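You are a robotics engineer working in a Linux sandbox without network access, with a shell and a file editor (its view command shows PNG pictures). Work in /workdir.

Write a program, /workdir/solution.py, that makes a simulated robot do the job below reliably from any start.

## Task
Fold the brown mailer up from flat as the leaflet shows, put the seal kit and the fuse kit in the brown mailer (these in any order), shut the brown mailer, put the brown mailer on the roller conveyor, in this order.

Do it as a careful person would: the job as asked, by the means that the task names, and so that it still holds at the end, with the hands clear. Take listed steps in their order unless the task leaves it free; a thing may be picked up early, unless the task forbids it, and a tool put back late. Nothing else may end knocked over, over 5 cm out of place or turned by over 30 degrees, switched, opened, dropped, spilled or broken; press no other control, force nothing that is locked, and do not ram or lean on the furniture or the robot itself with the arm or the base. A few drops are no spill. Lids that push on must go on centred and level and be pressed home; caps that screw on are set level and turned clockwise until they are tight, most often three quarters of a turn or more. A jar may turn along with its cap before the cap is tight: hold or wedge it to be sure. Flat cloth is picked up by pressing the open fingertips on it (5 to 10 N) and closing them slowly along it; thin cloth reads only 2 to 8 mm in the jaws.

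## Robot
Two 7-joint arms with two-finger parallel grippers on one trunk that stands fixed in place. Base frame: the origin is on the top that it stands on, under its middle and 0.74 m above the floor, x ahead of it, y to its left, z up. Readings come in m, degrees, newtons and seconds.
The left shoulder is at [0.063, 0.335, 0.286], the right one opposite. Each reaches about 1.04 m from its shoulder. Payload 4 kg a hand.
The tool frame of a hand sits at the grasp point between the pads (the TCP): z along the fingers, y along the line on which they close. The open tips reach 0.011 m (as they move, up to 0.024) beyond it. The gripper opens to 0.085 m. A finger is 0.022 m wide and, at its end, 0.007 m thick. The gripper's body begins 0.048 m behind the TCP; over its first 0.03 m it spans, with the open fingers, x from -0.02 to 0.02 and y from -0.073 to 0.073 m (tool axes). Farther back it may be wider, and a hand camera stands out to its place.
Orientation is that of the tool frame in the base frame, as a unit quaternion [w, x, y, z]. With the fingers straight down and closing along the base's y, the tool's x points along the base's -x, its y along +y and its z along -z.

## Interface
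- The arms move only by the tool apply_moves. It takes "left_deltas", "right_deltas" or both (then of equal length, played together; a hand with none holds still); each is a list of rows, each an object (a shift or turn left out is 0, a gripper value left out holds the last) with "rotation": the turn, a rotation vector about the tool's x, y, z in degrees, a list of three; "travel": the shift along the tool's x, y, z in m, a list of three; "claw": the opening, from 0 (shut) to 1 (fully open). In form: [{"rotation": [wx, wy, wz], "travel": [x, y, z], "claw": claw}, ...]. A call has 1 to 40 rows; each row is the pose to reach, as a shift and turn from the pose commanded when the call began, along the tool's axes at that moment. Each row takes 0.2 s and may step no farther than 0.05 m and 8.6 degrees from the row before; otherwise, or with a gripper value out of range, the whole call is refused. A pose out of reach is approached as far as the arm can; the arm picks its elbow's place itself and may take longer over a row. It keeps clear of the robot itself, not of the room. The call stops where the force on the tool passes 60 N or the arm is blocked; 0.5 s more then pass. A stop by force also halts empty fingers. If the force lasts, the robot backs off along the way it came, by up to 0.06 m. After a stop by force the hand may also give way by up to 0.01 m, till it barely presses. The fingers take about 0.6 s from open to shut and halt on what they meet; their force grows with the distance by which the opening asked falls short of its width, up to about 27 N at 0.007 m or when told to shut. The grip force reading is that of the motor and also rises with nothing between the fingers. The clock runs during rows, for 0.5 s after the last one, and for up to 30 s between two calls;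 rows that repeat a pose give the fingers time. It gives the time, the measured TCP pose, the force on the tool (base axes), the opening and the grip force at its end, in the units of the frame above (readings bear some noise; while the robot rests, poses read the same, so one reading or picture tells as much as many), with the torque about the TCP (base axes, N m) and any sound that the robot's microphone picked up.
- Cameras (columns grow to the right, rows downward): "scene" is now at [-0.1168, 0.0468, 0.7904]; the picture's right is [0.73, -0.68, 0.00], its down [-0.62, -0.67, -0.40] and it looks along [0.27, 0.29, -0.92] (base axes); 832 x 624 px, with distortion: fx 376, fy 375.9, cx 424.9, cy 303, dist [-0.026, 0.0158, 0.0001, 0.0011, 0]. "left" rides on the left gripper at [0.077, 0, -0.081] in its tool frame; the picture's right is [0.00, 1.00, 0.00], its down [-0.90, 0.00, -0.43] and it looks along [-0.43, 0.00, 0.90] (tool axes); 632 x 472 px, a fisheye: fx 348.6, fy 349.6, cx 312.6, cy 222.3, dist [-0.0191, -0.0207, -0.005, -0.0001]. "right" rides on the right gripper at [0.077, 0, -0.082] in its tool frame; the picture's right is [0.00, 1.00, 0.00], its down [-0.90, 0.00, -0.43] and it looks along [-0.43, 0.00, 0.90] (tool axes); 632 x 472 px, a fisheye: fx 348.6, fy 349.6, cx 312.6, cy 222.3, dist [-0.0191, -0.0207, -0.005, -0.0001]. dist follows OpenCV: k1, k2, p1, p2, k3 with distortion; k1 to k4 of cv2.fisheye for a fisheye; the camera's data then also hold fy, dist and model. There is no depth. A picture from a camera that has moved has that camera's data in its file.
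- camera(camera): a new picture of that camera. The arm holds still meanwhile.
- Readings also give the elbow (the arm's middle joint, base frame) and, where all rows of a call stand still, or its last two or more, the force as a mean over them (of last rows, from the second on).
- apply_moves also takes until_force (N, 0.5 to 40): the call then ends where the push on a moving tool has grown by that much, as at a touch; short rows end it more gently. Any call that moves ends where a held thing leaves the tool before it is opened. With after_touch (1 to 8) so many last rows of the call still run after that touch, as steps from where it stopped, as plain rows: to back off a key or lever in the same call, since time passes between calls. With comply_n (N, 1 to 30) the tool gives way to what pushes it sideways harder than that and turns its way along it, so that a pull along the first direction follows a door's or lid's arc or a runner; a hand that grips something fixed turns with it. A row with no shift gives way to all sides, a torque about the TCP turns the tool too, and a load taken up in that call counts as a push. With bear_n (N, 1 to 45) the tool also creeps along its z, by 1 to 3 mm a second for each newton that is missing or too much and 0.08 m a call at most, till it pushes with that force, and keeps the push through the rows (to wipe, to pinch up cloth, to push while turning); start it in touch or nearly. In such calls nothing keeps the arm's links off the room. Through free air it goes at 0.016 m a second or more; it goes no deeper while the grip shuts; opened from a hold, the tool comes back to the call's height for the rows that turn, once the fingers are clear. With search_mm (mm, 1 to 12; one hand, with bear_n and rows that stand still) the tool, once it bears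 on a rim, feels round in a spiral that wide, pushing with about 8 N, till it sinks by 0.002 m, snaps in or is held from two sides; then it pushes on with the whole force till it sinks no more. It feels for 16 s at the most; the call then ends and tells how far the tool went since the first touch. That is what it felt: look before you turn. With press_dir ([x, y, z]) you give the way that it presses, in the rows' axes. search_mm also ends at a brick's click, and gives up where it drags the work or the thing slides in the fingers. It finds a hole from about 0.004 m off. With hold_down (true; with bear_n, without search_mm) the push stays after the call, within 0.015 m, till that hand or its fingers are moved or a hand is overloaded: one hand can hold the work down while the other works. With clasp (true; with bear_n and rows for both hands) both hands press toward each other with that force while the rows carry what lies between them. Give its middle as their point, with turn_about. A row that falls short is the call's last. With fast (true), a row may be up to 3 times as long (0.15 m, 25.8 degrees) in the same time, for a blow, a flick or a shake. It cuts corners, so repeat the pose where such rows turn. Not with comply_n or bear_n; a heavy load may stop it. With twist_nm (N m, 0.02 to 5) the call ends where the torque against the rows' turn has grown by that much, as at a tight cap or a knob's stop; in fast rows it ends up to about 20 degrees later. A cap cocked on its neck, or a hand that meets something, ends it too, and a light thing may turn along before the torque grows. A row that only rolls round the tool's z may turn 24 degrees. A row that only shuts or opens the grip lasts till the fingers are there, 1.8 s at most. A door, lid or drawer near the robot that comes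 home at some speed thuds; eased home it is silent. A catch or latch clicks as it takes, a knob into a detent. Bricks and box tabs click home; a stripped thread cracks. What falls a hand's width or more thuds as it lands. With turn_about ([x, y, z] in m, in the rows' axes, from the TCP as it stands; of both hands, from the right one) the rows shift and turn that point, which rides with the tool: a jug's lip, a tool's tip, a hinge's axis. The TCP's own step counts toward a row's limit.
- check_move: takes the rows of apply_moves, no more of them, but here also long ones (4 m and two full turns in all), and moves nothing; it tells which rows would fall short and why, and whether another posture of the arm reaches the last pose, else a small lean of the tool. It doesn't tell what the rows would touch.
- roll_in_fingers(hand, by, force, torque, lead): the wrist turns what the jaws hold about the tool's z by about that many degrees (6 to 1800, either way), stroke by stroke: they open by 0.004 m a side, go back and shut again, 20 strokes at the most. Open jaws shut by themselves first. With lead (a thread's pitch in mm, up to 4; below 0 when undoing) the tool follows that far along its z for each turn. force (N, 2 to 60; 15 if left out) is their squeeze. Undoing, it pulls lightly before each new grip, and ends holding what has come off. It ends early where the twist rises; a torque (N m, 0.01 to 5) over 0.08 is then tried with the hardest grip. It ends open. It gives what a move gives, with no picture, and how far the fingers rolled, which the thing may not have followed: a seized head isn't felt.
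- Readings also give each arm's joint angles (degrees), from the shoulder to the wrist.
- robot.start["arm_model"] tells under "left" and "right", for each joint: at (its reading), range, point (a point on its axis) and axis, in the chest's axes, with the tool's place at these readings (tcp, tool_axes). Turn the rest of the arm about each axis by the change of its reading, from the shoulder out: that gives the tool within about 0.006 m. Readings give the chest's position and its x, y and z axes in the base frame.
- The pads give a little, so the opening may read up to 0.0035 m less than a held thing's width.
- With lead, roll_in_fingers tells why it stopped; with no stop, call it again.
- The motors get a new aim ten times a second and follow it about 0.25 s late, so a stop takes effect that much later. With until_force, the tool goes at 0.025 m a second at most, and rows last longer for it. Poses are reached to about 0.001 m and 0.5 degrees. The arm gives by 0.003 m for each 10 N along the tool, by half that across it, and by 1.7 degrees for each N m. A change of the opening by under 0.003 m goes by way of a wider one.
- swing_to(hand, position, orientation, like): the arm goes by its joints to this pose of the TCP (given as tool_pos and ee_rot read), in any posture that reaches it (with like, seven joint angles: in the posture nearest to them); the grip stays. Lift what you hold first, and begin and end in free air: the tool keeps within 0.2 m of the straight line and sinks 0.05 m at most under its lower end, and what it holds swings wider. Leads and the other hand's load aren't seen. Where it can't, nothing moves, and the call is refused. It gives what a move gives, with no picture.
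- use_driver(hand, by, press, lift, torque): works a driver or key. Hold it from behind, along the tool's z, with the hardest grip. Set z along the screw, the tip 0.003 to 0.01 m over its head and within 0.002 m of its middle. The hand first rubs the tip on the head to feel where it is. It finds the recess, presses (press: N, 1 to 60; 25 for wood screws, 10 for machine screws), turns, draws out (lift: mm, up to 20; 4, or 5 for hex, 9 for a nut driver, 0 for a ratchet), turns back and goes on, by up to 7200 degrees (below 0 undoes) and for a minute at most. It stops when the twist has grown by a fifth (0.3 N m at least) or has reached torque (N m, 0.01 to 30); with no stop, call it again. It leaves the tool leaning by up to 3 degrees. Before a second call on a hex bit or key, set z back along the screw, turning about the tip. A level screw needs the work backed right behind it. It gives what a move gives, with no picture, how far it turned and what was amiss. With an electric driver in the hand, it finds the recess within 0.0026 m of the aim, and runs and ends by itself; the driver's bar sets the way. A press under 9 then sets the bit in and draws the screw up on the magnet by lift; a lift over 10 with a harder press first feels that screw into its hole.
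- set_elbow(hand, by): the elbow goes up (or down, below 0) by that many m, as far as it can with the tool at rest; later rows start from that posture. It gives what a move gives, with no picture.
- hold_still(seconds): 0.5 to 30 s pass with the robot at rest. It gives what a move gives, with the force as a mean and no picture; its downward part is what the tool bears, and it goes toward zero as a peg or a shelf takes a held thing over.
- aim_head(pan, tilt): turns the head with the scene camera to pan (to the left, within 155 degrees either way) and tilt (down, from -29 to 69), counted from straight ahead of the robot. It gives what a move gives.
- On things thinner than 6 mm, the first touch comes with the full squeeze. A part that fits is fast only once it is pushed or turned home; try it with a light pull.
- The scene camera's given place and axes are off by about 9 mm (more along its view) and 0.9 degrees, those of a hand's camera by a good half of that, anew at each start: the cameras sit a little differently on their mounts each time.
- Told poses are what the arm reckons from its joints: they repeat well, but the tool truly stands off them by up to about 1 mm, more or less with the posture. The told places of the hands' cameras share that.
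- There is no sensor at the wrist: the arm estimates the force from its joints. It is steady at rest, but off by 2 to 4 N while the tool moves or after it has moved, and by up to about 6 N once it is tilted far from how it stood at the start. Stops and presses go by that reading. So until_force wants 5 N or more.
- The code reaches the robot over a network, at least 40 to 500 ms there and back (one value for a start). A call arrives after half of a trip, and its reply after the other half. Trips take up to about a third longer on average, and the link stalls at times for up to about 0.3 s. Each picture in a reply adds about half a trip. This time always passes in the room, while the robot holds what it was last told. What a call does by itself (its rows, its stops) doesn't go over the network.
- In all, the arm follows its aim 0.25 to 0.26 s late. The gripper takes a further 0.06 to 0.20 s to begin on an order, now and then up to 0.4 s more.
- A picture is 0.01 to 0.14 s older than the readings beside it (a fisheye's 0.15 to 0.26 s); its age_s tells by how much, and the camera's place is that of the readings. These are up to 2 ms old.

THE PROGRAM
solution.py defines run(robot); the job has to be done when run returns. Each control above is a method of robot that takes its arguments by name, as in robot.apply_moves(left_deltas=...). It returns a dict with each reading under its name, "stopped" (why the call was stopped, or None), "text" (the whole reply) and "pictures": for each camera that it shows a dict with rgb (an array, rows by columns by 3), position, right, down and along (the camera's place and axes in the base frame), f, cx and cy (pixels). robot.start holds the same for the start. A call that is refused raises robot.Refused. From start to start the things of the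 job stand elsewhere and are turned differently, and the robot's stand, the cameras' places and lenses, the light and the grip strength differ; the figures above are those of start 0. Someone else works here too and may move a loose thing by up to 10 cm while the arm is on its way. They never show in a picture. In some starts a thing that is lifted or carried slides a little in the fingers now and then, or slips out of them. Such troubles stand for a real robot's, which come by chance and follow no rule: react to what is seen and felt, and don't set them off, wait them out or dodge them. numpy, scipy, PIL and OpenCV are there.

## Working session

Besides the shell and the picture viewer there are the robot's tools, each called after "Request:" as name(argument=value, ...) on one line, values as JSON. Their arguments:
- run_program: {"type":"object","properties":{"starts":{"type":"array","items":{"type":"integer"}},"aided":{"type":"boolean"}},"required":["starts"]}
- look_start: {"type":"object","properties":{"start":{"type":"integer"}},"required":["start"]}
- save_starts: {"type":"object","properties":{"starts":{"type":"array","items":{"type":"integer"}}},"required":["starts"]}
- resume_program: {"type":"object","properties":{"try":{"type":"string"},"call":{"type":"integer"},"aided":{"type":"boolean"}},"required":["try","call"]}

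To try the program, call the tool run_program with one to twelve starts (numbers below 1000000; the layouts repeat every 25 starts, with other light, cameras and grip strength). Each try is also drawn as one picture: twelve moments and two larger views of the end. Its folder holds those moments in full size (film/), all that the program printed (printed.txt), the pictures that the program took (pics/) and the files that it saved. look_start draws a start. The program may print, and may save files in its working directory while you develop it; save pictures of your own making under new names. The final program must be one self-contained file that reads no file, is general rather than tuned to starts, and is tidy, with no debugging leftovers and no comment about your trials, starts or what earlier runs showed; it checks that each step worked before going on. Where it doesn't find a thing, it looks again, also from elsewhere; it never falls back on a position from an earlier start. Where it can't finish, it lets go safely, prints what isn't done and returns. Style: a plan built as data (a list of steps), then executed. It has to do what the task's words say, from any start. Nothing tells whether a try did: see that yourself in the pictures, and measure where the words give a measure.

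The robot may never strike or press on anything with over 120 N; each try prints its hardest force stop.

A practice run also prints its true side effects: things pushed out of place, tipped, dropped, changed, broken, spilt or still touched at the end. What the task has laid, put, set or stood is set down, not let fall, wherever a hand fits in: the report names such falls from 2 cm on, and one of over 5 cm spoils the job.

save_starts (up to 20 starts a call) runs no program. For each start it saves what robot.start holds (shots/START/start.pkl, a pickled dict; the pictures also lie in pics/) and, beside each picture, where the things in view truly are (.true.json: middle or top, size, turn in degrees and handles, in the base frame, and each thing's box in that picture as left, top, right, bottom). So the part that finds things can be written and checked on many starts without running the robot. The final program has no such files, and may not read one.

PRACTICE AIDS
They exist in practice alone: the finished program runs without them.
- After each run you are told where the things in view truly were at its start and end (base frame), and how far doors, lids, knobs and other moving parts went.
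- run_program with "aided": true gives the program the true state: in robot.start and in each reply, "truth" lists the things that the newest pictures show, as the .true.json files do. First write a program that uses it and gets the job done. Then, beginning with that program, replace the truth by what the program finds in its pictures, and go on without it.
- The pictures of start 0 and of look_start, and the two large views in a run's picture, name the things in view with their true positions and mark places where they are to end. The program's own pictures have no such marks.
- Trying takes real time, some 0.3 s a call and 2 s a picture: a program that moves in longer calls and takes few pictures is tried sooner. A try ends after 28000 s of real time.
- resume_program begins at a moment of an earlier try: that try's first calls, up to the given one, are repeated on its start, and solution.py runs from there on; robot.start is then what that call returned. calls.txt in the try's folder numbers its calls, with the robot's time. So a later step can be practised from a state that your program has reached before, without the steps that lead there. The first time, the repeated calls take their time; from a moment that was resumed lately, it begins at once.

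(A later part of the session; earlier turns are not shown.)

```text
truly, parts that move: fourteenth dispatch roller turns from 0 (shut) to 360 (open) degrees: 0 at the start, 0 to 0 on the way, 0 at the end; thirteenth dispatch roller turns from 0 (shut) to 360 (open) degrees: 0 at the start, 0 to 0 on the way, 0 at the end; twelfth dispatch roller turns from 0 (shut) to 360 (open) degrees: 0 at the start, 0 to 0 on the way, 0 at the end; eleventh dispatch roller turns from 0 (shut) to 360 (open) degrees: 0 at the start, 0 to 0 on the way, 0 at the end; tenth dispatch roller turns from 0 (shut) to 360 (open) degrees: 0 at the start, 0 to 0 on the way, 0 at the end; ninth dispatch roller turns from 0 (shut) to 360 (open) degrees: 0 at the start, 0 to 7.8 on the way, 7.7 at the end; eighth dispatch roller turns from 0 (shut) to 360 (open) degrees: 0 at the start, 0 to 2.4 on the way, 2.4 at the end; seventh dispatch roller turns from 0 (shut) to 360 (open) degrees: 0 at the start, 0 to 0.2 on the way, 0.2 at the end
The mailer is folded, packed, shut and on the conveyor.

start 7027: the program ran to its end; ended at 1823 s after 818 calls; force stops 0; side effects: none; picture: runs/054_start7027/film.png
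truly, at the start (base frame, m): brown mailer middle [0.007, -0.169, 0.002], turned -101.0 degrees; seal kit middle [0.086, 0.112, 0.009], turned -26.0 degrees; brown mailer inside top [0.011, -0.169, 0.003], turned -101.0 degrees; fuse kit middle [0.235, 0.134, 0.009], turned -106.0 degrees; roller conveyor top [0.165, -0.575, 0.05], turned -90.0 degrees; leaflet middle [0.442, -0.133, 0.133], turned -93.0 degrees; fourteenth dispatch roller middle [0.366, -0.575, 0.038], turned to 0.0 degrees (shut 0.0, open 360.0); thirteenth dispatch roller middle [0.335, -0.575, 0.038], turned to 0.0 degrees (shut 0.0, open 360.0); twelfth dispatch roller middle [0.304, -0.575, 0.038], turned to 0.0 degrees (shut 0.0, open 360.0); eleventh dispatch roller middle [0.273, -0.575, 0.038], turned to 0.0 degrees (shut 0.0, open 360.0); tenth dispatch roller middle [0.242, -0.575, 0.038], turned to 0.0 degrees (shut 0.0, open 360.0); ninth dispatch roller middle [0.211, -0.575, 0.038], turned to 0.0 degrees (shut 0.0, open 360.0); eighth dispatch roller middle [0.18, -0.575, 0.038], turned to 0.0 degrees (shut 0.0, open 360.0); seventh dispatch roller middle [0.149, -0.575, 0.038], turned to 0.0 degrees (shut 0.0, open 360.0); brown mailer tuck flap middle [0.246, -0.216, 0.002], turned to -0.0 degrees (shut 90.0, open 0.0); sixth dispatch roller middle [0.118, -0.575, 0.038], turned to 0.0 degrees (shut 0.0, open 360.0)
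truly, at the end (base frame, m): brown mailer left wall top middle [0.18, -0.49, 0.11], turned to 91.5 degrees (shut 90.0, open 0.0); brown mailer back wall middle [0.234, -0.575, 0.081], turned to 91.3 degrees (shut 90.0, open 0.0); brown mailer lid middle [0.181, -0.575, 0.109], turned to 90.6 degrees (shut 90.0, open 0.0); brown mailer left lid wing middle [0.181, -0.5, 0.087], turned to 95.2 degrees (shut 90.0, open 0.0); fourteenth dispatch roller middle [0.366, -0.575, 0.038], turned to 0.0 degrees (shut 0.0, open 360.0); brown mailer left outer wall middle [0.18, -0.486, 0.081], turned to 89.5 degrees (shut 90.0, open 0.0); brown mailer left inner wall middle [0.18, -0.493, 0.081], turned to 87.8 degrees (shut 90.0, open 0.0); thirteenth dispatch roller middle [0.335, -0.575, 0.038], turned to 0.0 degrees (shut 0.0, open 360.0); twelfth dispatch roller middle [0.304, -0.575, 0.038], turned to 0.0 degrees (shut 0.0, open 360.0); eleventh dispatch roller middle [0.273, -0.575, 0.038], turned to 0.0 degrees (shut 0.0, open 360.0); tenth dispatch roller middle [0.242, -0.575, 0.038], turned to 0.0 degrees (shut 0.0, open 360.0); brown mailer right wall top middle [0.18, -0.66, 0.111], turned to 88.6 degrees (shut 90.0, open 0.0); ninth dispatch roller middle [0.211, -0.575, 0.038], turned to 5.7 degrees (shut 0.0, open 360.0); brown mailer right inner wall middle [0.18, -0.656, 0.082], turned to 90.7 degrees (shut 90.0, open 0.0); brown mailer front wall middle [0.126, -0.575, 0.081], turned to 88.5 degrees (shut 90.0, open 0.0); eighth dispatch roller middle [0.18, -0.575, 0.038], turned to 0.9 degrees (shut 0.0, open 360.0)
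truly, parts that move: fourteenth dispatch roller turns from 0 (shut) to 360 (open) degrees: 0 at the start, 0 to 0 on the way, 0 at the end; thirteenth dispatch roller turns from 0 (shut) to 360 (open) degrees: 0 at the start, 0 to 0 on the way, 0 at the end; twelfth dispatch roller turns from 0 (shut) to 360 (open) degrees: 0 at the start, 0 to 0 on the way, 0 at the end; eleventh dispatch roller turns from 0 (shut) to 360 (open) degrees: 0 at the start, 0 to 0 on the way, 0 at the end; tenth dispatch roller turns from 0 (shut) to 360 (open) degrees: 0 at the start, 0 to 0 on the way, 0 at the end; ninth dispatch roller turns from 0 (shut) to 360 (open) degrees: 0 at the start, 0 to 5.7 on the way, 5.7 at the end; eighth dispatch roller turns from 0 (shut) to 360 (open) degrees: 0 at the start, 0 to 1.1 on the way, 0.9 at the end; seventh dispatch roller turns from 0 (shut) to 360 (open) degrees: 0 at the start, 0 to 0.9 on the way, 0.5 at the end
The mailer is folded, packed, shut and on the conveyor.

start 7024: the program ran to its end; ended at 1414 s after 655 calls; force stops 0; side effects: none; picture: runs/054_start7024/film.png
truly, at the start (base frame, m): brown mailer middle [0.203, 0.161, 0.002], turned 88.0 degrees; seal kit middle [0.16, -0.252, 0.009], turned -121.0 degrees; brown mailer inside top [0.199, 0.161, 0.003], turned 88.0 degrees; fuse kit middle [0.085, -0.107, 0.009], turned -111.0 degrees; roller conveyor top [0.035, 0.575, 0.05], turned 90.0 degrees; brown mailer left front ear middle [0.282, 0.05, 0.002], turned to -0.0 degrees (shut 90.0, open 0.0); brown mailer front wall middle [0.286, 0.159, 0.002], turned to -0.0 degrees (shut 90.0, open 0.0); brown mailer left outer wall middle [0.199, 0.043, 0.002], turned to -0.0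 degrees (shut 90.0, open 0.0); brown mailer left wall top middle [0.198, 0.011, 0.002], turned to 0.0 degrees (shut 90.0, open 0.0); brown mailer left inner wall middle [0.197, -0.022, 0.002], turned to 0.0 degrees (shut 90.0, open 0.0); brown mailer right front ear middle [0.289, 0.267, 0.002], turned to -0.0 degrees (shut 90.0, open 0.0); first dispatch roller middle [0.237, 0.575, 0.038], turned to 0.0 degrees (shut 0.0, open 360.0); brown mailer left back ear middle [0.118, 0.055, 0.002], turned to 0.0 degrees (shut 90.0, open 0.0); second dispatch roller middle [0.206, 0.575, 0.038], turned to 0.0 degrees (shut 0.0, open 360.0); brown mailer right outer wall middle [0.207, 0.279, 0.002], turned to -0.0 degrees (shut 90.0, open 0.0); brown mailer back wall middle [0.119, 0.164, 0.002], turned to -0.0 degrees (shut 90.0, open 0.0)
truly, at the end (base frame, m): roller conveyor top [0.035, 0.575, 0.05], turned 90.0 degrees; brown mailer right wall top middle [0.17, 0.489, 0.11], turned to 92.9 degrees (shut 90.0, open 0.0); brown mailer back wall middle [0.223, 0.574, 0.081], turned to 91.3 degrees (shut 90.0, open 0.0); brown mailer lid middle [0.17, 0.574, 0.109], turned to 90.7 degrees (shut 90.0, open 0.0); brown mailer right lid wing middle [0.17, 0.499, 0.087], turned to 94.4 degrees (shut 90.0, open 0.0); brown mailer right outer wall middle [0.17, 0.486, 0.081], turned to 89.5 degrees (shut 90.0, open 0.0); first dispatch roller middle [0.237, 0.575, 0.038], turned to 0.0 degrees (shut 0.0, open 360.0); brown mailer left wall top middle [0.169, 0.659, 0.11], turned to 93.3 degrees (shut 90.0, open 0.0); second dispatch roller middle [0.206, 0.575, 0.038], turned to -0.7 degrees (shut 0.0, open 360.0); third dispatch roller middle [0.175, 0.575, 0.038], turned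 to -0.2 degrees (shut 0.0, open 360.0); brown mailer left inner wall middle [0.169, 0.656, 0.081], turned to 86.0 degrees (shut 90.0, open 0.0); brown mailer front wall middle [0.114, 0.574, 0.081], turned to 87.7 degrees (shut 90.0, open 0.0); brown mailer left outer wall middle [0.169, 0.663, 0.081], turned to 89.6 degrees (shut 90.0, open 0.0); fourth dispatch roller middle [0.144, 0.575, 0.038], turned to -0.2 degrees (shut 0.0, open 360.0); fifth dispatch roller middle [0.113, 0.575, 0.038], turned to 0.0 degrees (shut 0.0, open 360.0); sixth dispatch roller middle [0.082, 0.575, 0.038], turned to 0.0 degrees (shut 0.0, open 360.0)
truly, parts that move: brown mailer left front ear turns from 90 (shut) to 0 (open) degrees: -0 at the start, -50.2 to 153.6 on the way, 89.5 at the end; brown mailer front wall turns from 90 (shut) to 0 (open) degrees: -0 at the start, -0 to 152.4 on the way, 87.7 at the end; brown mailer left outer wall turns from 90 (shut) to 0 (open) degrees: -0 at the start, -0 to 90.4 on the way, 89.6 at the end; brown mailer left wall top turns from 90 (shut) to 0 (open) degrees: 0 at the start, 0 to 97.9 on the way, 93.3 at the end; brown mailer left inner wall turns from 90 (shut) to 0 (open) degrees: 0 at the start, 0 to 104.3 on the way, 86 at the end; brown mailer right front ear turns from 90 (shut) to 0 (open) degrees: -0 at the start, -50.2 to 150.9 on the way, 89.5 at the end; first dispatch roller turns from 0 (shut) to 360 (open) degrees: 0 at the start, 0 to 0 on the way, 0 at the end; brown mailer left back ear turns from 90 (shut) to 0 (open) degrees: 0 at the start, -72.5 to 151.3 on the way, 89.4 at the end
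Could not put the mailer on the conveyor: the mailer is out of reach.
Could not put the mailer on the conveyor: the mailer is out of reach.
The mailer is folded, packed, shut and on the conveyor.

start 7000: the program ran to its end; ended at 1602 s after 670 calls; force stops 0; side effects: none; picture: runs/054_start7000/film.png
truly, at the start (base frame, m): brown mailer middle [0.171, 0.153, 0.002], turned 78.0 degrees; seal kit middle [0.188, -0.173, 0.009], turned 84.0 degrees; brown mailer inside top [0.167, 0.154, 0.003], turned 78.0 degrees; fuse kit middle [0.03, -0.098, 0.009], turned 157.0 degrees; roller conveyor top [0.035, 0.575, 0.05], turned 90.0 degrees; first dispatch roller middle [0.237, 0.575, 0.038], turned to 0.0 degrees (shut 0.0, open 360.0); brown mailer left front ear middle [0.228, 0.03, 0.002], turned to -0.0 degrees (shut 90.0, open 0.0); second dispatch roller middle [0.206, 0.575, 0.038], turned to 0.0 degrees (shut 0.0, open 360.0); brown mailer front wall middle [0.252, 0.135, 0.002], turned to 0.0 degrees (shut 90.0, open 0.0); third dispatch roller middle [0.175, 0.575, 0.038], turned to 0.0 degrees (shut 0.0, open 360.0); brown mailer right inner wall middle [0.21, 0.332, 0.002], turned to 0.0 degrees (shut 90.0, open 0.0); fourth dispatch roller middle [0.144, 0.575, 0.038], turned to 0.0 degrees (shut 0.0, open 360.0); brown mailer right front ear middle [0.274, 0.242, 0.002], turned to -0.0 degrees (shut 90.0, open 0.0); brown mailer left outer wall middle [0.145, 0.038, 0.002], turned to -0.0 degrees (shut 90.0, open 0.0); brown mailer left wall top middle [0.138, 0.006, 0.002], turned to 0.0 degrees (shut 90.0, open 0.0); brown mailer right wall top middle [0.203, 0.301, 0.002], turned to 0.0 degrees (shut 90.0, open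 0.0)
truly, at the end (base frame, m): roller conveyor top [0.035, 0.575, 0.05], turned 90.0 degrees; brown mailer right wall top middle [0.171, 0.491, 0.11], turned to 93.1 degrees (shut 90.0, open 0.0); brown mailer back wall middle [0.225, 0.576, 0.081], turned to 91.3 degrees (shut 90.0, open 0.0); brown mailer lid middle [0.172, 0.576, 0.11], turned to 89.7 degrees (shut 90.0, open 0.0); brown mailer right lid wing middle [0.171, 0.502, 0.088], turned to 96.4 degrees (shut 90.0, open 0.0); brown mailer right outer wall middle [0.171, 0.488, 0.081], turned to 89.5 degrees (shut 90.0, open 0.0); first dispatch roller middle [0.237, 0.575, 0.038], turned to 0.0 degrees (shut 0.0, open 360.0); brown mailer left wall top middle [0.171, 0.662, 0.111], turned to 90.4 degrees (shut 90.0, open 0.0); second dispatch roller middle [0.206, 0.575, 0.038], turned to -8.0 degrees (shut 0.0, open 360.0); third dispatch roller middle [0.175, 0.575, 0.038], turned to -1.1 degrees (shut 0.0, open 360.0); brown mailer left inner wall middle [0.171, 0.658, 0.082], turned to 89.0 degrees (shut 90.0, open 0.0); brown mailer front wall middle [0.116, 0.576, 0.081], turned to 87.5 degrees (shut 90.0, open 0.0); brown mailer left outer wall middle [0.171, 0.665, 0.081], turned to 89.5 degrees (shut 90.0, open 0.0); fourth dispatch roller middle [0.144, 0.575, 0.038], turned to 0.1 degrees (shut 0.0, open 360.0); fifth dispatch roller middle [0.113, 0.575, 0.038], turned to 0.0 degrees (shut 0.0, open 360.0); sixth dispatch roller middle [0.082, 0.575, 0.038], turned to 0.0 degrees (shut 0.0, open 360.0)
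truly, parts that move: first dispatch roller turns from 0 (shut) to 360 (open) degrees: 0 at the start, 0 to 0 on the way, 0 at the end; brown mailer left front ear turns from 90 (shut) to 0 (open) degrees: -0 at the start, -52.1 to 149.8 on the way, 89.4 at the end; second dispatch roller turns from 0 (shut) to 360 (open) degrees: 0 at the start, -8 to 0 on the way, -8 at the end; brown mailer front wall turns from 90 (shut) to 0 (open) degrees: 0 at the start, 0 to 152.9 on the way, 87.5 at the end; third dispatch roller turns from 0 (shut) to 360 (open) degrees: 0 at the start, -1.1 to 0 on the way, -1.1 at the end; brown mailer right inner wall turns from 90 (shut) to 0 (open) degrees: 0 at the start, 0 to 110.5 on the way, 86.2 at the end; fourth dispatch roller turns from 0 (shut) to 360 (open) degrees: 0 at the start, 0 to 0.1 on the way, 0.1 at the end; brown mailer right front ear turns from 90 (shut) to 0 (open) degrees: -0 at the start, -52.1 to 152.5 on the way, 89.5 at the end
The mailer is folded, packed, shut and on the conveyor.

start 7016: the program ran to its end; ended at 1707 s after 719 calls; force stops 0; side effects: none; picture: runs/054_start7016/film.png
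truly, at the start (base frame, m): brown mailer middle [0.103, 0.162, 0.002], turned 105.0 degrees; seal kit middle [0.231, -0.125, 0.009], turned -150.0 degrees; brown mailer inside top [0.099, 0.161, 0.003], turned 105.0 degrees; fuse kit middle [0.046, -0.106, 0.009], turned 4.0 degrees; roller conveyor top [0.035, 0.575, 0.05], turned 90.0 degrees; brown mailer left front ear middle [0.21, 0.078, 0.002], turned to -0.0 degrees (shut 90.0, open 0.0); first dispatch roller middle [0.237, 0.575, 0.038], turned to 0.0 degrees (shut 0.0, open 360.0); brown mailer front wall middle [0.183, 0.183, 0.002], turned to 0.0 degrees (shut 90.0, open 0.0); brown mailer left inner wall middle [0.15, -0.015, 0.002], turned to 0.0 degrees (shut 90.0, open 0.0); brown mailer left wall top middle [0.141, 0.016, 0.002], turned to 0.0 degrees (shut 90.0, open 0.0); second dispatch roller middle [0.206, 0.575, 0.038], turned to 0.0 degrees (shut 0.0, open 360.0); brown mailer left outer wall middle [0.133, 0.048, 0.002], turned to -0.0 degrees (shut 90.0, open 0.0); third dispatch roller middle [0.175, 0.575, 0.038], turned to 0.0 degrees (shut 0.0, open 360.0); fourth dispatch roller middle [0.144, 0.575, 0.038], turned to 0.0 degrees (shut 0.0, open 360.0); brown mailer right front ear middle [0.155, 0.288, 0.002], turned to -0.0 degrees (shut 90.0, open 0.0); brown mailer left back ear middle [0.051, 0.036, 0.002], turned to 0.0 degrees (shut 90.0, open 0.0)
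truly, at the end (base frame, m): roller conveyor top [0.035, 0.575, 0.05], turned 90.0 degrees; brown mailer right wall top middle [0.172, 0.489, 0.11], turned to 93.1 degrees (shut 90.0, open 0.0); brown mailer back wall middle [0.225, 0.575, 0.081], turned to 91.3 degrees (shut 90.0, open 0.0); brown mailer lid middle [0.172, 0.574, 0.11], turned to 89.7 degrees (shut 90.0, open 0.0); brown mailer right lid wing middle [0.172, 0.499, 0.088], turned to 94.6 degrees (shut 90.0, open 0.0); brown mailer right outer wall middle [0.172, 0.486, 0.081], turned to 89.5 degrees (shut 90.0, open 0.0); first dispatch roller middle [0.237, 0.575, 0.038], turned to 0.0 degrees (shut 0.0, open 360.0); brown mailer left wall top middle [0.172, 0.66, 0.11], turned to 92.6 degrees (shut 90.0, open 0.0); second dispatch roller middle [0.206, 0.575, 0.038], turned to -1.7 degrees (shut 0.0, open 360.0); brown mailer left inner wall middle [0.172, 0.656, 0.081], turned to 86.7 degrees (shut 90.0, open 0.0); third dispatch roller middle [0.175, 0.575, 0.038], turned to -3.0 degrees (shut 0.0, open 360.0); brown mailer front wall middle [0.117, 0.574, 0.081], turned to 87.8 degrees (shut 90.0, open 0.0); brown mailer left outer wall middle [0.172, 0.663, 0.081], turned to 89.5 degrees (shut 90.0, open 0.0); fourth dispatch roller middle [0.144, 0.575, 0.038], turned to -5.2 degrees (shut 0.0, open 360.0); fifth dispatch roller middle [0.113, 0.575, 0.038], turned to 0.0 degrees (shut 0.0, open 360.0); sixth dispatch roller middle [0.082, 0.575, 0.038], turned to 0.0 degrees (shut 0.0, open 360.0)
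truly, parts that move: brown mailer left front ear turns from 90 (shut) to 0 (open) degrees: -0 at the start, -51.2 to 152 on the way, 89.4 at the end; first dispatch roller turns from 0 (shut) to 360 (open) degrees: 0 at the start, 0 to 0 on the way, 0 at the end; brown mailer front wall turns from 90 (shut) to 0 (open) degrees: 0 at the start, 0 to 152.7 on the way, 87.8 at the end; brown mailer left inner wall turns from 90 (shut) to 0 (open) degrees: 0 at the start, 0 to 108.7 on the way, 86.7 at the end; brown mailer left wall top turns from 90 (shut) to 0 (open) degrees: 0 at the start, 0 to 95.2 on the way, 92.6 at the end; second dispatch roller turns from 0 (shut) to 360 (open) degrees: 0 at the start, -1.7 to 0 on the way, -1.7 at the end; brown mailer left outer wall turns from 90 (shut) to 0 (open) degrees: -0 at the start, -0 to 90.5 on the way, 89.5 at the end; third dispatch roller turns from 0 (shut) to 360 (open) degrees: 0 at the start, -3 to 0 on the way, -3 at the end
Could not measure the mailer from all sides: the right hand was stopped: stopped in row 2 (right hand): the arm was blocked; the commanded pose is now the measured one.
Could not bend a wing of the lid: the mailer is not where it was.
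The mailer is folded, packed, shut and on the conveyor.

start 7023: the program ran to its end; ended at 1458 s after 671 calls; force stops 0; side effects: none; picture: runs/054_start7023/film.png
truly, at the start (base frame, m): brown mailer middle [0.174, 0.169, 0.002], turned 107.0 degrees; seal kit middle [0.184, -0.19, 0.009], turned -121.0 degrees; brown mailer inside top [0.17, 0.167, 0.003], turned 107.0 degrees; fuse kit middle [0.026, -0.101, 0.009], turned 22.0 degrees; roller conveyor top [0.035, 0.575, 0.05], turned 90.0 degrees; first dispatch roller middle [0.237, 0.575, 0.038], turned to 0.0 degrees (shut 0.0, open 360.0); brown mailer left front ear middle [0.284, 0.088, 0.002], turned to -0.0 degrees (shut 90.0, open 0.0); brown mailer left inner wall middle [0.227, -0.007, 0.002], turned to 0.0 degrees (shut 90.0, open 0.0); second dispatch roller middle [0.206, 0.575, 0.038], turned to 0.0 degrees (shut 0.0, open 360.0); brown mailer left wall top middle [0.217, 0.024, 0.002], turned to 0.0 degrees (shut 90.0, open 0.0); brown mailer left outer wall middle [0.208, 0.056, 0.002], turned to -0.0 degrees (shut 90.0, open 0.0); third dispatch roller middle [0.175, 0.575, 0.038], turned to 0.0 degrees (shut 0.0, open 360.0); brown mailer front wall middle [0.254, 0.192, 0.002], turned to 0.0 degrees (shut 90.0, open 0.0); fourth dispatch roller middle [0.144, 0.575, 0.038], turned to 0.0 degrees (shut 0.0, open 360.0); brown mailer left back ear middle [0.127, 0.041, 0.002], turned to 0.0 degrees (shut 90.0, open 0.0); fifth dispatch roller middle [0.113, 0.575, 0.038], turned to 0.0 degrees (shut 0.0, open 360.0)
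truly, at the end (base frame, m): roller conveyor top [0.035, 0.575, 0.05], turned 90.0 degrees; brown mailer right wall top middle [0.17, 0.491, 0.11], turned to 93.3 degrees (shut 90.0, open 0.0); brown mailer back wall middle [0.223, 0.576, 0.081], turned to 91.3 degrees (shut 90.0, open 0.0); brown mailer lid middle [0.17, 0.576, 0.109], turned to 90.4 degrees (shut 90.0, open 0.0); brown mailer right lid wing middle [0.17, 0.5, 0.087], turned to 94.4 degrees (shut 90.0, open 0.0); brown mailer right outer wall middle [0.17, 0.487, 0.081], turned to 89.5 degrees (shut 90.0, open 0.0); first dispatch roller middle [0.237, 0.575, 0.038], turned to 0.0 degrees (shut 0.0, open 360.0); brown mailer left wall top middle [0.17, 0.661, 0.11], turned to 92.2 degrees (shut 90.0, open 0.0); second dispatch roller middle [0.206, 0.575, 0.038], turned to -0.8 degrees (shut 0.0, open 360.0); third dispatch roller middle [0.175, 0.575, 0.038], turned to -0.5 degrees (shut 0.0, open 360.0); brown mailer left inner wall middle [0.17, 0.657, 0.081], turned to 87.1 degrees (shut 90.0, open 0.0); brown mailer front wall middle [0.115, 0.576, 0.081], turned to 87.7 degrees (shut 90.0, open 0.0); brown mailer left outer wall middle [0.17, 0.664, 0.081], turned to 89.5 degrees (shut 90.0, open 0.0); fourth dispatch roller middle [0.144, 0.575, 0.038], turned to -3.9 degrees (shut 0.0, open 360.0); fifth dispatch roller middle [0.113, 0.575, 0.038], turned to -1.9 degrees (shut 0.0, open 360.0); sixth dispatch roller middle [0.082, 0.575, 0.038], turned to 0.0 degrees (shut 0.0, open 360.0)
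truly, parts that move: first dispatch roller turns from 0 (shut) to 360 (open) degrees: 0 at the start, 0 to 0 on the way, 0 at the end; brown mailer left front ear turns from 90 (shut) to 0 (open) degrees: -0 at the start, -55 to 153 on the way, 89.4 at the end; brown mailer left inner wall turns from 90 (shut) to 0 (open) degrees: 0 at the start, 0 to 109.3 on the way, 87.1 at the end; second dispatch roller turns from 0 (shut) to 360 (open) degrees: 0 at the start, -0.8 to 0 on the way, -0.8 at the end; brown mailer left wall top turns from 90 (shut) to 0 (open) degrees: 0 at the start, 0 to 93.3 on the way, 92.2 at the end; brown mailer left outer wall turns from 90 (shut) to 0 (open) degrees: -0 at the start, -0 to 90.4 on the way, 89.5 at the end; third dispatch roller turns from 0 (shut) to 360 (open) degrees: 0 at the start, -0.5 to 0.2 on the way, -0.5 at the end; brown mailer front wall turns from 90 (shut) to 0 (open) degrees: 0 at the start, 0 to 153.8 on the way, 87.7 at the end
The mailer is folded, packed, shut and on the conveyor.

start 7011: the program ran to its end; ended at 1493 s after 690 calls; force stops 0; side effects: none; picture: runs/054_start7011/film.png
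truly, at the start (base frame, m): brown mailer middle [0.232, 0.229, 0.002], turned 108.0 degrees; seal kit middle [0.24, -0.045, 0.009], turned 115.0 degrees; brown mailer inside top [0.228, 0.228, 0.003], turned 108.0 degrees; fuse kit middle [0.107, -0.181, 0.009], turned 89.0 degrees; roller conveyor top [0.085, 0.575, 0.05], turned 90.0 degrees; first dispatch roller middle [0.287, 0.575, 0.038], turned to 0.0 degrees (shut 0.0, open 360.0); second dispatch roller middle [0.256, 0.575, 0.038], turned to 0.0 degrees (shut 0.0, open 360.0); brown mailer left inner wall middle [0.289, 0.055, 0.002], turned to 0.0 degrees (shut 90.0, open 0.0); third dispatch roller middle [0.225, 0.575, 0.038], turned to 0.0 degrees (shut 0.0, open 360.0); brown mailer left wall top middle [0.279, 0.086, 0.002], turned to 0.0 degrees (shut 90.0, open 0.0); brown mailer left front ear middle [0.344, 0.152, 0.002], turned to -0.0 degrees (shut 90.0, open 0.0); brown mailer left outer wall middle [0.269, 0.117, 0.002], turned to -0.0 degrees (shut 90.0, open 0.0); fourth dispatch roller middle [0.194, 0.575, 0.038], turned to 0.0 degrees (shut 0.0, open 360.0); brown mailer left back ear middle [0.188, 0.101, 0.002], turned to 0.0 degrees (shut 90.0, open 0.0); fifth dispatch roller middle [0.163, 0.575, 0.038], turned to 0.0 degrees (shut 0.0, open 360.0); brown mailer right front ear middle [0.276, 0.358, 0.002], turned to -0.0 degrees (shut 90.0, open 0.0)
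truly, at the end (base frame, m): roller conveyor top [0.085, 0.575, 0.05], turned 90.0 degrees; brown mailer right wall top middle [0.181, 0.49, 0.11], turned to 93.2 degrees (shut 90.0, open 0.0); brown mailer back wall middle [0.234, 0.575, 0.081], turned to 91.3 degrees (shut 90.0, open 0.0); brown mailer lid middle [0.181, 0.575, 0.109], turned to 90.7 degrees (shut 90.0, open 0.0); brown mailer right lid wing middle [0.182, 0.5, 0.087], turned to 94.7 degrees (shut 90.0, open 0.0); brown mailer right outer wall middle [0.181, 0.486, 0.081], turned to 89.6 degrees (shut 90.0, open 0.0); first dispatch roller middle [0.287, 0.575, 0.038], turned to 0.0 degrees (shut 0.0, open 360.0); second dispatch roller middle [0.256, 0.575, 0.038], turned to 0.0 degrees (shut 0.0, open 360.0); third dispatch roller middle [0.225, 0.575, 0.038], turned to -0.9 degrees (shut 0.0, open 360.0); brown mailer left wall top middle [0.181, 0.66, 0.11], turned to 93.2 degrees (shut 90.0, open 0.0); fourth dispatch roller middle [0.194, 0.575, 0.038], turned to -0.7 degrees (shut 0.0, open 360.0); brown mailer left inner wall middle [0.181, 0.656, 0.081], turned to 86.1 degrees (shut 90.0, open 0.0); brown mailer front wall middle [0.126, 0.575, 0.081], turned to 87.8 degrees (shut 90.0, open 0.0); brown mailer left outer wall middle [0.181, 0.663, 0.081], turned to 89.6 degrees (shut 90.0, open 0.0); fifth dispatch roller middle [0.163, 0.575, 0.038], turned to 0.2 degrees (shut 0.0, open 360.0); sixth dispatch roller middle [0.132, 0.575, 0.038], turned to -1.4 degrees (shut 0.0, open 360.0)
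truly, parts that move: first dispatch roller turns from 0 (shut) to 360 (open) degrees: 0 at the start, 0 to 0 on the way, 0 at the end; second dispatch roller turns from 0 (shut) to 360 (open) degrees: 0 at the start, 0 to 0 on the way, 0 at the end; brown mailer left inner wall turns from 90 (shut) to 0 (open) degrees: 0 at the start, 0 to 109.1 on the way, 86.1 at the end; third dispatch roller turns from 0 (shut) to 360 (open) degrees: 0 at the start, -0.9 to 0 on the way, -0.9 at the end; brown mailer left wall top turns from 90 (shut) to 0 (open) degrees: 0 at the start, 0 to 96.7 on the way, 93.2 at the end; brown mailer left front ear turns from 90 (shut) to 0 (open) degrees: -0 at the start, -55.5 to 150.9 on the way, 89.5 at the end; brown mailer left outer wall turns from 90 (shut) to 0 (open) degrees: -0 at the start, -0 to 90.4 on the way, 89.6 at the end; fourth dispatch roller turns from 0 (shut) to 360 (open) degrees: 0 at the start, -0.7 to 0 on the way, -0.7 at the end
Could not put the seal kit aside: the seal kit did not get there: stopped in row 19 (left hand): the held thing left the tool; the commanded pose is now the measured one.
The mailer is folded, packed, shut and on the conveyor.
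```

```bash
cd /workdir; ls; ls w s; cat s/d_pack.py
```

```text
__pycache__
old
pics
runs
s
shots
solution.py
start0
w
s:
a_core.py
b_model.py
b_vision.py
c_fold.py
d_pack.py
dev.py
e_plan.py
opt.py

w:
a.png
cam.py
chk.py
d111.py
dfit.py
drags.pkl
e1.py
e102.pkl
ed.py
exp_main.py
exp_views.py
geo.py
kin.py
kitstat.pkl
kitstat.py
ks2.py
ks3.py
leaf.png
lib.py
m1.py
m10.py
m11.py
m111.pkl
m2.py
m3.py
m4.py
m5.py
m6.py
m7.py
m8.py
m9.py
mk
mock.py
o.py
outline.py
ph.py
r.py
rf.py
rp.py
sheet.py
sheet0.png
sheet1.png
sheet2.png
sheet3.png
sheet4.png
t.py
t1.py
t2.py
t3.py
v.py
v1.py
v2.py
v3.py
v4.py
v5.py
v6.py
v7.py
wing.py


# ---------------------------------------------------------------- moving the mailer on the table

BLANK_CENTRE, BLANK_GYRATION = vec(0, 0.053, 0), 0.145
DRAG_SPOTS = [(0, -0.04), (0, 0), (0, 0.05), (0, 0.1), (0, 0.16), (0.06, 0.01), (-0.06, 0.01), (0.12, 0), (-0.12, 0)]
FOLLOW = 0.6    # the part of a stroke by which the blank goes along


def wipe(arms, hand, poses, force):
    """Goes through the poses while pressing down, and lifts off."""
    arms.play({hand: arms.rows(hand, poses, step=0.008)}, bear_n=force, press_dir=(arms.aim[hand].axes.T @ -UP).tolist())
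    arms.play({hand: arms.rows(hand, [arms.aim[hand].shifted(0.05 * UP)])})


def drag_once(arms, box, shift):
    """Presses on the flat blank, near its middle and well inside the table's edges, and strokes it by `shift`."""
    def stroke(spot, yaw, lean):
        start = box.point(*spot, CARD) - (1 - FOLLOW) / 2 * shift
        return [tip_at(start + part * shift, Frame(0, 0, yaw).down(X, lean), 0) for part in np.linspace(0, 1, 5)]

    def merit(choice):
        hand, spot, yaw, lean = choice
        poses = stroke(spot, yaw, lean)
        room = min(0.035, path_leeway(hand, poses), *(0.18 - abs(pose.tip[0] - 0.08) for pose in poses))
        return room - np.linalg.norm(spot - BLANK_CENTRE[:2]) / 20 - abs(lean) / 5000

    hand, *choice = max(itertools.product(HANDS, DRAG_SPOTS, range(0, 360, 45), (0, -20, 20)), key=merit)
    start = stroke(*choice)[0]
    arms.travel(hand, start.shifted(0.02 * UP))
    expect(arms.feel(hand, start.shifted(-0.012 * UP)), "the fingers did not meet the blank")
    wipe(arms, hand, [arms.aim[hand], arms.aim[hand].shifted(shift)], 8)


def drag(arms, eyes, stops):
    """Draws the flat blank to each stop in turn; its heading is left as it comes."""
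    for stop in stops:
        for _ in range(8):
            need = stop.point(0, 0, 0) - eyes.box.point(0, 0, 0)
            if np.linalg.norm(need) < 0.012:
                break
            drag_once(arms, eyes.box, unit(need) * min(0.19, np.linalg.norm(need) / FOLLOW))
            arms.withdraw()
            eyes.find_mailer()
        else:
            raise Trouble("the blank does not follow the fingers")


# A push on the flat blank turns it about a point beyond its centre, the nearer the longer the push's lever is.
TUCK_EDGE, SIDE_EDGE, EAR_EDGE = (vec(0.072, 0.235, 0), -X), (vec(0.18, -0.05, 0), Y), (vec(-0.134, -0.075, 0), X)


def turn_blank(arms, eyes, edge, push, yaw):
    """Turns the flat blank anticlockwise to a heading, with a fingertip that slides on the table and pushes on its edge."""
    box = eyes.box
    pivot = BLANK_CENTRE + np.cross(UP, push) * BLANK_GYRATION ** 2 / np.cross(edge - BLANK_CENTRE, push)[2]
    frames = [box.child(*pivot[:2], angle).child(*-pivot[:2]) for angle in np.linspace(0, max(0, wrap(yaw - box.yaw)), 10)]

    def arc(camera, height=0.0):
        spots = [(box, 0.025), *((frame, 0.01) for frame in frames), (frames[-1], 0.02)]
        return [tip_at(frame.point(*edge - off * push) + height * UP, Frame(0, 0, camera).down(X), 0) for frame, off in spots]

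    hand, camera = max(itertools.product(HANDS, range(0, 360, 30)), key=lambda choice: path_leeway(choice[0], arc(choice[1])))
    arms.travel(hand, arc(camera, 0.08)[0])
    eyes.confirm(hand)
    arms.sound_table(hand, arms.aim[hand])
    wipe(arms, hand, arc(camera, arms.aim[hand].tip[2]), 6)
    eyes.box = frames[-1]
    arms.withdraw()
    expect(wrap(eyes.find_mailer().yaw - yaw) > -10, "the blank did not turn far enough")


def slide(arms, eyes, stops):
    """Takes the front wall between the fingers of the hand that is best placed and slides the mailer through the stops."""
    box = eyes.box

    def pinching(grip, frame, z=0.03, claw=0.0):
        _, along, camera, lean = grip
        tool = frame.down(camera * X, lean, -1)
        return tip_at(frame.point(along, -FLOOR_Y - 0.0005, 0.03), tool, claw).backed((z - 0.03) / -tool[2, 2])

    frames = [a.toward(b, t) for a, b in zip([box] + stops, stops) for t in np.linspace(0, 1, 12)]
    grip = max(itertools.product(HANDS, (-0.05, -0.025, 0.025, 0.05), (1, -1), (0, -12, 12)),
               key=lambda g: path_leeway(g[0], [pinching(g, f, claw=0.4) for f in frames]) - abs(g[3]) / 4000)
    hand = grip[0]
    arms.travel(hand, pinching(grip, box, 0.09, 0.4))
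    eyes.confirm(hand)
    expect(not arms.feel(hand, pinching(grip, box, claw=0.4), 10, 0.005), "the fingers came down on the front wall")
    arms.move(hand, pinching(grip, box), pause=3)
    expect(0.001 < arms.width(hand) < 0.005, "the front wall is not between the fingers")
    arms.move(hand, *[pinching(grip, f) for f in frames], step=0.012, twist=4)
    arms.move(hand, pinching(grip, stops[-1], claw=0.4), pause=2)
    arms.move(hand, pinching(grip, stops[-1], 0.11, 0.4))
    eyes.box = stops[-1]
    arms.withdraw()
    expect(eyes.find_mailer().near(stops[-1], 0.012, 5), "the mailer did not slide to its place")


def bring(arms, eyes, way):
    """Takes the mailer along what is left of a way, unless it stands at the end of it."""
    end, flat = way[-1], eyes.folds.get("front", 0) < 70

    def remoteness(frame):
        return np.hypot(frame.x - end.x, frame.y - end.y) + (0 if flat else 0.0025 * abs(wrap(frame.yaw - end.yaw)))

    if remoteness(eyes.box) > 0.016 and eyes.folds.get("lid", 0) < 20:
        (drag if flat else slide)(arms, eyes, [stop for stop in way if remoteness(stop) < remoteness(eyes.box)])


# ---------------------------------------------------------------- the kits

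class Transfer(NamedTuple):
    """A way to move a kit, held across its width with the camera toward its x."""
    hand: str
    shift: float    # of the grip, along the kit
    lean: float     # of the hand, along the kit
    tilt: float     # of the hand, across the kit
    start: Frame
    end: Frame

    def pose(self, place, base, gap):
        """The hand's pose for a kit whose underside is at the height `base`."""
        height = base + 0.007 + FINGER_HALF_WIDTH * 0.6 * abs(np.sin(np.radians(self.lean)))
        return tip_at(place.point(self.shift, 0, height), place.down(X, self.lean, self.tilt), gap / OPENING)


class Errand(NamedTuple):
    """Where a kit is to go: onto what height, how high up and over which spot, and in which holds it may be taken."""
    kit: Kit
    target: Frame
    base: float
    height: float
    via: tuple
    holds: list

    def path(self, way, gap):
        """The poses that lift the kit, carry it over and lower it to just above its target."""
        middle = way.start.toward(way.end, 0.5)
        middle = Frame(*self.via, middle.yaw) if self.via else middle
        over = [a.toward(b, t) for a, b in ((way.start, middle), (middle, way.end)) for t in np.linspace(0, 1, 4)]
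        return [way.pose(way.start, 0, gap), *(way.pose(place, self.height, gap) for place in over), way.pose(way.end, self.base + 0.012, gap)]

    def room(self, way):
        wide = self.kit.width + 0.02
        room = min(leeway(way.hand, way.pose(way.start, up, wide)) for up in (0, 0.03, 0.06, 0.1))
        if room < -0.005:
            return room - 1
        return min(room, path_leeway(way.hand, [*self.path(way, wide), way.pose(way.end, self.base + 0.1, wide)]))

    def best_way(self, place):
        """The way to take the kit from this place that leaves enough room and is least awkward."""
        def merit(way):
            awkward = abs(way.shift) / 4 + abs(way.lean) / 5000 + abs(way.tilt) / 1000 + abs(wrap(way.start.yaw - way.end.yaw)) / 1e5
            return 3 * min(0.018, self.room(way)) - awkward

        return max((Transfer(hand, *held, place.child(0, 0, first), self.target.child(0, 0, last))
                    for hand, held, first, last in itertools.product(HANDS, self.holds, (0, 180), (0, 180))), key=merit)


def hover_over_kit(arms, eyes, errand):
    """Brings an open hand over the kit, wherever it lies by now; returns the way to move it from there."""
    kit, place = errand.kit, eyes.place_of(errand.kit)
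    del eyes.kits[kit]
    for _ in range(3):
        way = errand.best_way(place)
        expect(errand.room(way) > -0.005, f"the {kit.name} is out of reach")
        arms.rest(OTHER[way.hand], 75)
        arms.travel(way.hand, way.pose(way.start, 0.1, kit.width + 0.02))
        place = eyes.kit_below(way.hand, kit, way.start, 0.13)
        place = place._replace(yaw=way.start.yaw + wrap(2 * (place.yaw - way.start.yaw)) / 2)
        if place.near(way.start, 0.015, 10):
            return way._replace(start=place)
        arms.rest(way.hand)
    raise Trouble(f"the {kit.name} does not keep its place")


def move_kit(arms, eyes, errand):
    """Picks a kit up from the table and sets it down at its target, allowing for how it sits in the fingers."""
    kit, way = errand.kit, hover_over_kit(arms, eyes, errand)
    hand, wide = way.hand, kit.width + 0.02

    def carry(*poses):
        stopped = arms.play({hand: arms.rows(hand, [pose.opened(0) for pose in poses], step=0.018)})
        expect(not stopped and arms.width(hand) > kit.width / 2, f"the {kit.name} did not get there: {stopped}")

    grasp, *over, _ = errand.path(way, kit.width)
    arms.move(hand, way.pose(way.start, 0.03, wide))
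    expect(not arms.feel(hand, way.pose(way.start, 0, wide), 8, 0.004), f"the fingers came down on the {kit.name}")
    arms.move(hand, grasp.opened(0), pause=2)
    expect(abs(arms.width(hand) - kit.width) < 0.006, f"the {kit.name} is not between the fingers")
    carry(*over, over[-1])
    way = way._replace(shift=way.shift - eyes.slip_of(hand, kit, way.end, errand.height))
    carry(*errand.path(way, kit.width)[-2:])
    arms.feel(hand, arms.aim[hand].shifted(-0.018 * UP), 5)
    loose = arms.aim[hand].shifted(0.001 * UP).opened((kit.width + 0.005) / OPENING)
    arms.move(hand, loose, pause=3)
    arms.move(hand, loose.shifted(0.1 * UP), step=0.015)
    return hand


def beside_mast(place):
    return place.x < 0.06 and abs(place.y) < 0.25


def park_kit(arms, eyes, kit, spot, via):
    """Puts a kit down out of the way of the folding; one that lies beside the mast is first drawn clear of it."""
    holds = list(itertools.product((0, -0.02, 0.02, -0.03, 0.03), (0, -14, 14, -28, 28, -38, 38, -48, 48), (0, -8, 8)))
    place = eyes.place_of(kit)
    for target, over in [(place._replace(x=0.17), ()), (spot, via)] if beside_mast(place) else [(spot, via)]:
        hand = move_kit(arms, eyes, Errand(kit, target, 0, 0.03, over, holds))
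        eyes.kits[kit] = eyes.kit_below(hand, kit, target, 0.03)


def pack_kit(arms, eyes, kit, spot, yaw, base):
    """Lays a kit in the middle of the open mailer. One that an upright hand cannot fetch is first put back on its spot."""
    if eyes.is_packed(kit):
        return
    via = min((eyes.box.child(0.2 * side, 0) for side in (1, -1)), key=lambda end: np.hypot(end.x - spot.x, end.y - spot.y))
    errand = Errand(kit, eyes.box.child(0, 0.001, yaw), base, 0.085, via[:2], [(0, 0, 0)])
    if errand.room(errand.best_way(eyes.place_of(kit))) < 0.002:
        park_kit(arms, eyes, kit, spot, ())
    move_kit(arms, eyes, errand)
    arms.withdraw()
    expect(eyes.is_packed(kit), f"the {kit.name} is not seen in the mailer")


# ---------------------------------------------------------------- carrying the mailer

class Clasp(NamedTuple):
    """The shut mailer between the two hands: its place, the height of its floor, and how far each hand presses in."""
    place: Frame
    base: float
    squeeze: float

    def toward(self, other, part):
        return Clasp(self.place.toward(other.place, part), *(a + part * (b - a) for a, b in zip(self[1:], other[1:])))

    def pose(self, hand, far_hand):
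        """The pose of a hand against its end; the hand that is farther from the conveyor leans far out."""
        box, side = self.place, -SIGN[hand]
        tool = turn(box.way(-1, 0, 0), 28) @ box.down(-side * X, side * (42 if hand == far_hand else 6))
        return tip_at(box.point(side * (FLOOR_X + CARD / 2 - self.squeeze), 0, self.base + 0.034), tool, 0.55, FINGER_HALF_WIDTH)


def carry_to_conveyor(arms, eyes, conveyor, via):
    """Clasps the mailer by its ends, lifts it round the arm's foot by way of two spots and sets it down on the rollers.

    The hands come down and go up again on a slant, which keeps the far one clear of the other arm's column.
    """
    box, goal, tight = eyes.box, Frame(np.clip(conveyor.x + 0.14, 0.13, 0.18), conveyor.y, -90), 0.006
    far_hand, ahead = "right" if conveyor.y > 0 else "left", goal._replace(x=0.2)

    def go(*stops, step=0.015, **options):
        clasps = []
        for a, b in zip(stops, stops[1:]):
            length = np.linalg.norm([a.place.x - b.place.x, a.place.y - b.place.y, a.base - b.base, wrap(a.place.yaw - b.place.yaw) / 200])
            count = int(length / step + abs(a.squeeze - b.squeeze) / 0.002) + 1
            clasps += [a.toward(b, part) for part in np.arange(1, count + 1) / count]
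        return arms.play({hand: [clasp.pose(hand, far_hand) for clasp in clasps] for hand in HANDS}, **options)

    def shift(shifts, **options):
        return arms.play({hand: arms.rows(hand, [arms.aim[hand].shifted(shifts[hand])], 0.003) for hand in HANDS}, **options)

    def held():
        barely = [Clasp(box, 0, 0.6 * tight).pose(hand, far_hand).p for hand in HANDS]
        return np.linalg.norm(arms.measured("left").p - arms.measured("right").p) > np.linalg.norm(barely[0] - barely[1])

    expect(all(leeway(hand, Clasp(box, 0, -0.02).pose(hand, far_hand)) > 0 for hand in HANDS), "the mailer is out of reach")
    for hand in HANDS:
        arms.travel(hand, Clasp(box, 0.08, -0.02).pose(hand, far_hand))
    eyes.confirm(far_hand)
    expect(not go(Clasp(box, 0.08, -0.02), Clasp(box, 0, -0.02), step=0.005, until_force=10), "a hand came down on the mailer")
    eyes.confirm(far_hand)
    try:
        go(Clasp(box, 0, -0.02), Clasp(box, 0, tight), Clasp(box, 0, tight), Clasp(box, 0.015, tight), step=0.005)
        expect(held(), "the mailer is not between the hands")
        stopped = go(Clasp(box, 0.015, tight), Clasp(box, 0.18, tight), *(Clasp(Frame(*spot, goal.yaw), 0.2, tight) for spot in via),
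                     Clasp(ahead, 0.16, tight), Clasp(goal, 0.1, tight), Clasp(goal, ROLLER_TOP + 0.025, tight))
        expect(not stopped and held(), f"the mailer did not get to the conveyor: {stopped}")
    finally:
        if held():
            depth = min(arms.aim[hand].tip[2] for hand in HANDS) - 0.025
            shift({hand: -depth * UP for hand in HANDS}, until_force=6)
        shift({hand: 0.025 * SIGN[hand] * Y for hand in HANDS})
    arms.play({hand: arms.rows(hand, [arms.aim[hand].shifted(vec(ahead.x - goal.x, 0, 0.1))]) for hand in HANDS})
    arms.withdraw()
    expect(eyes.is_on_conveyor(goal), "the mailer is not seen on the conveyor")
```

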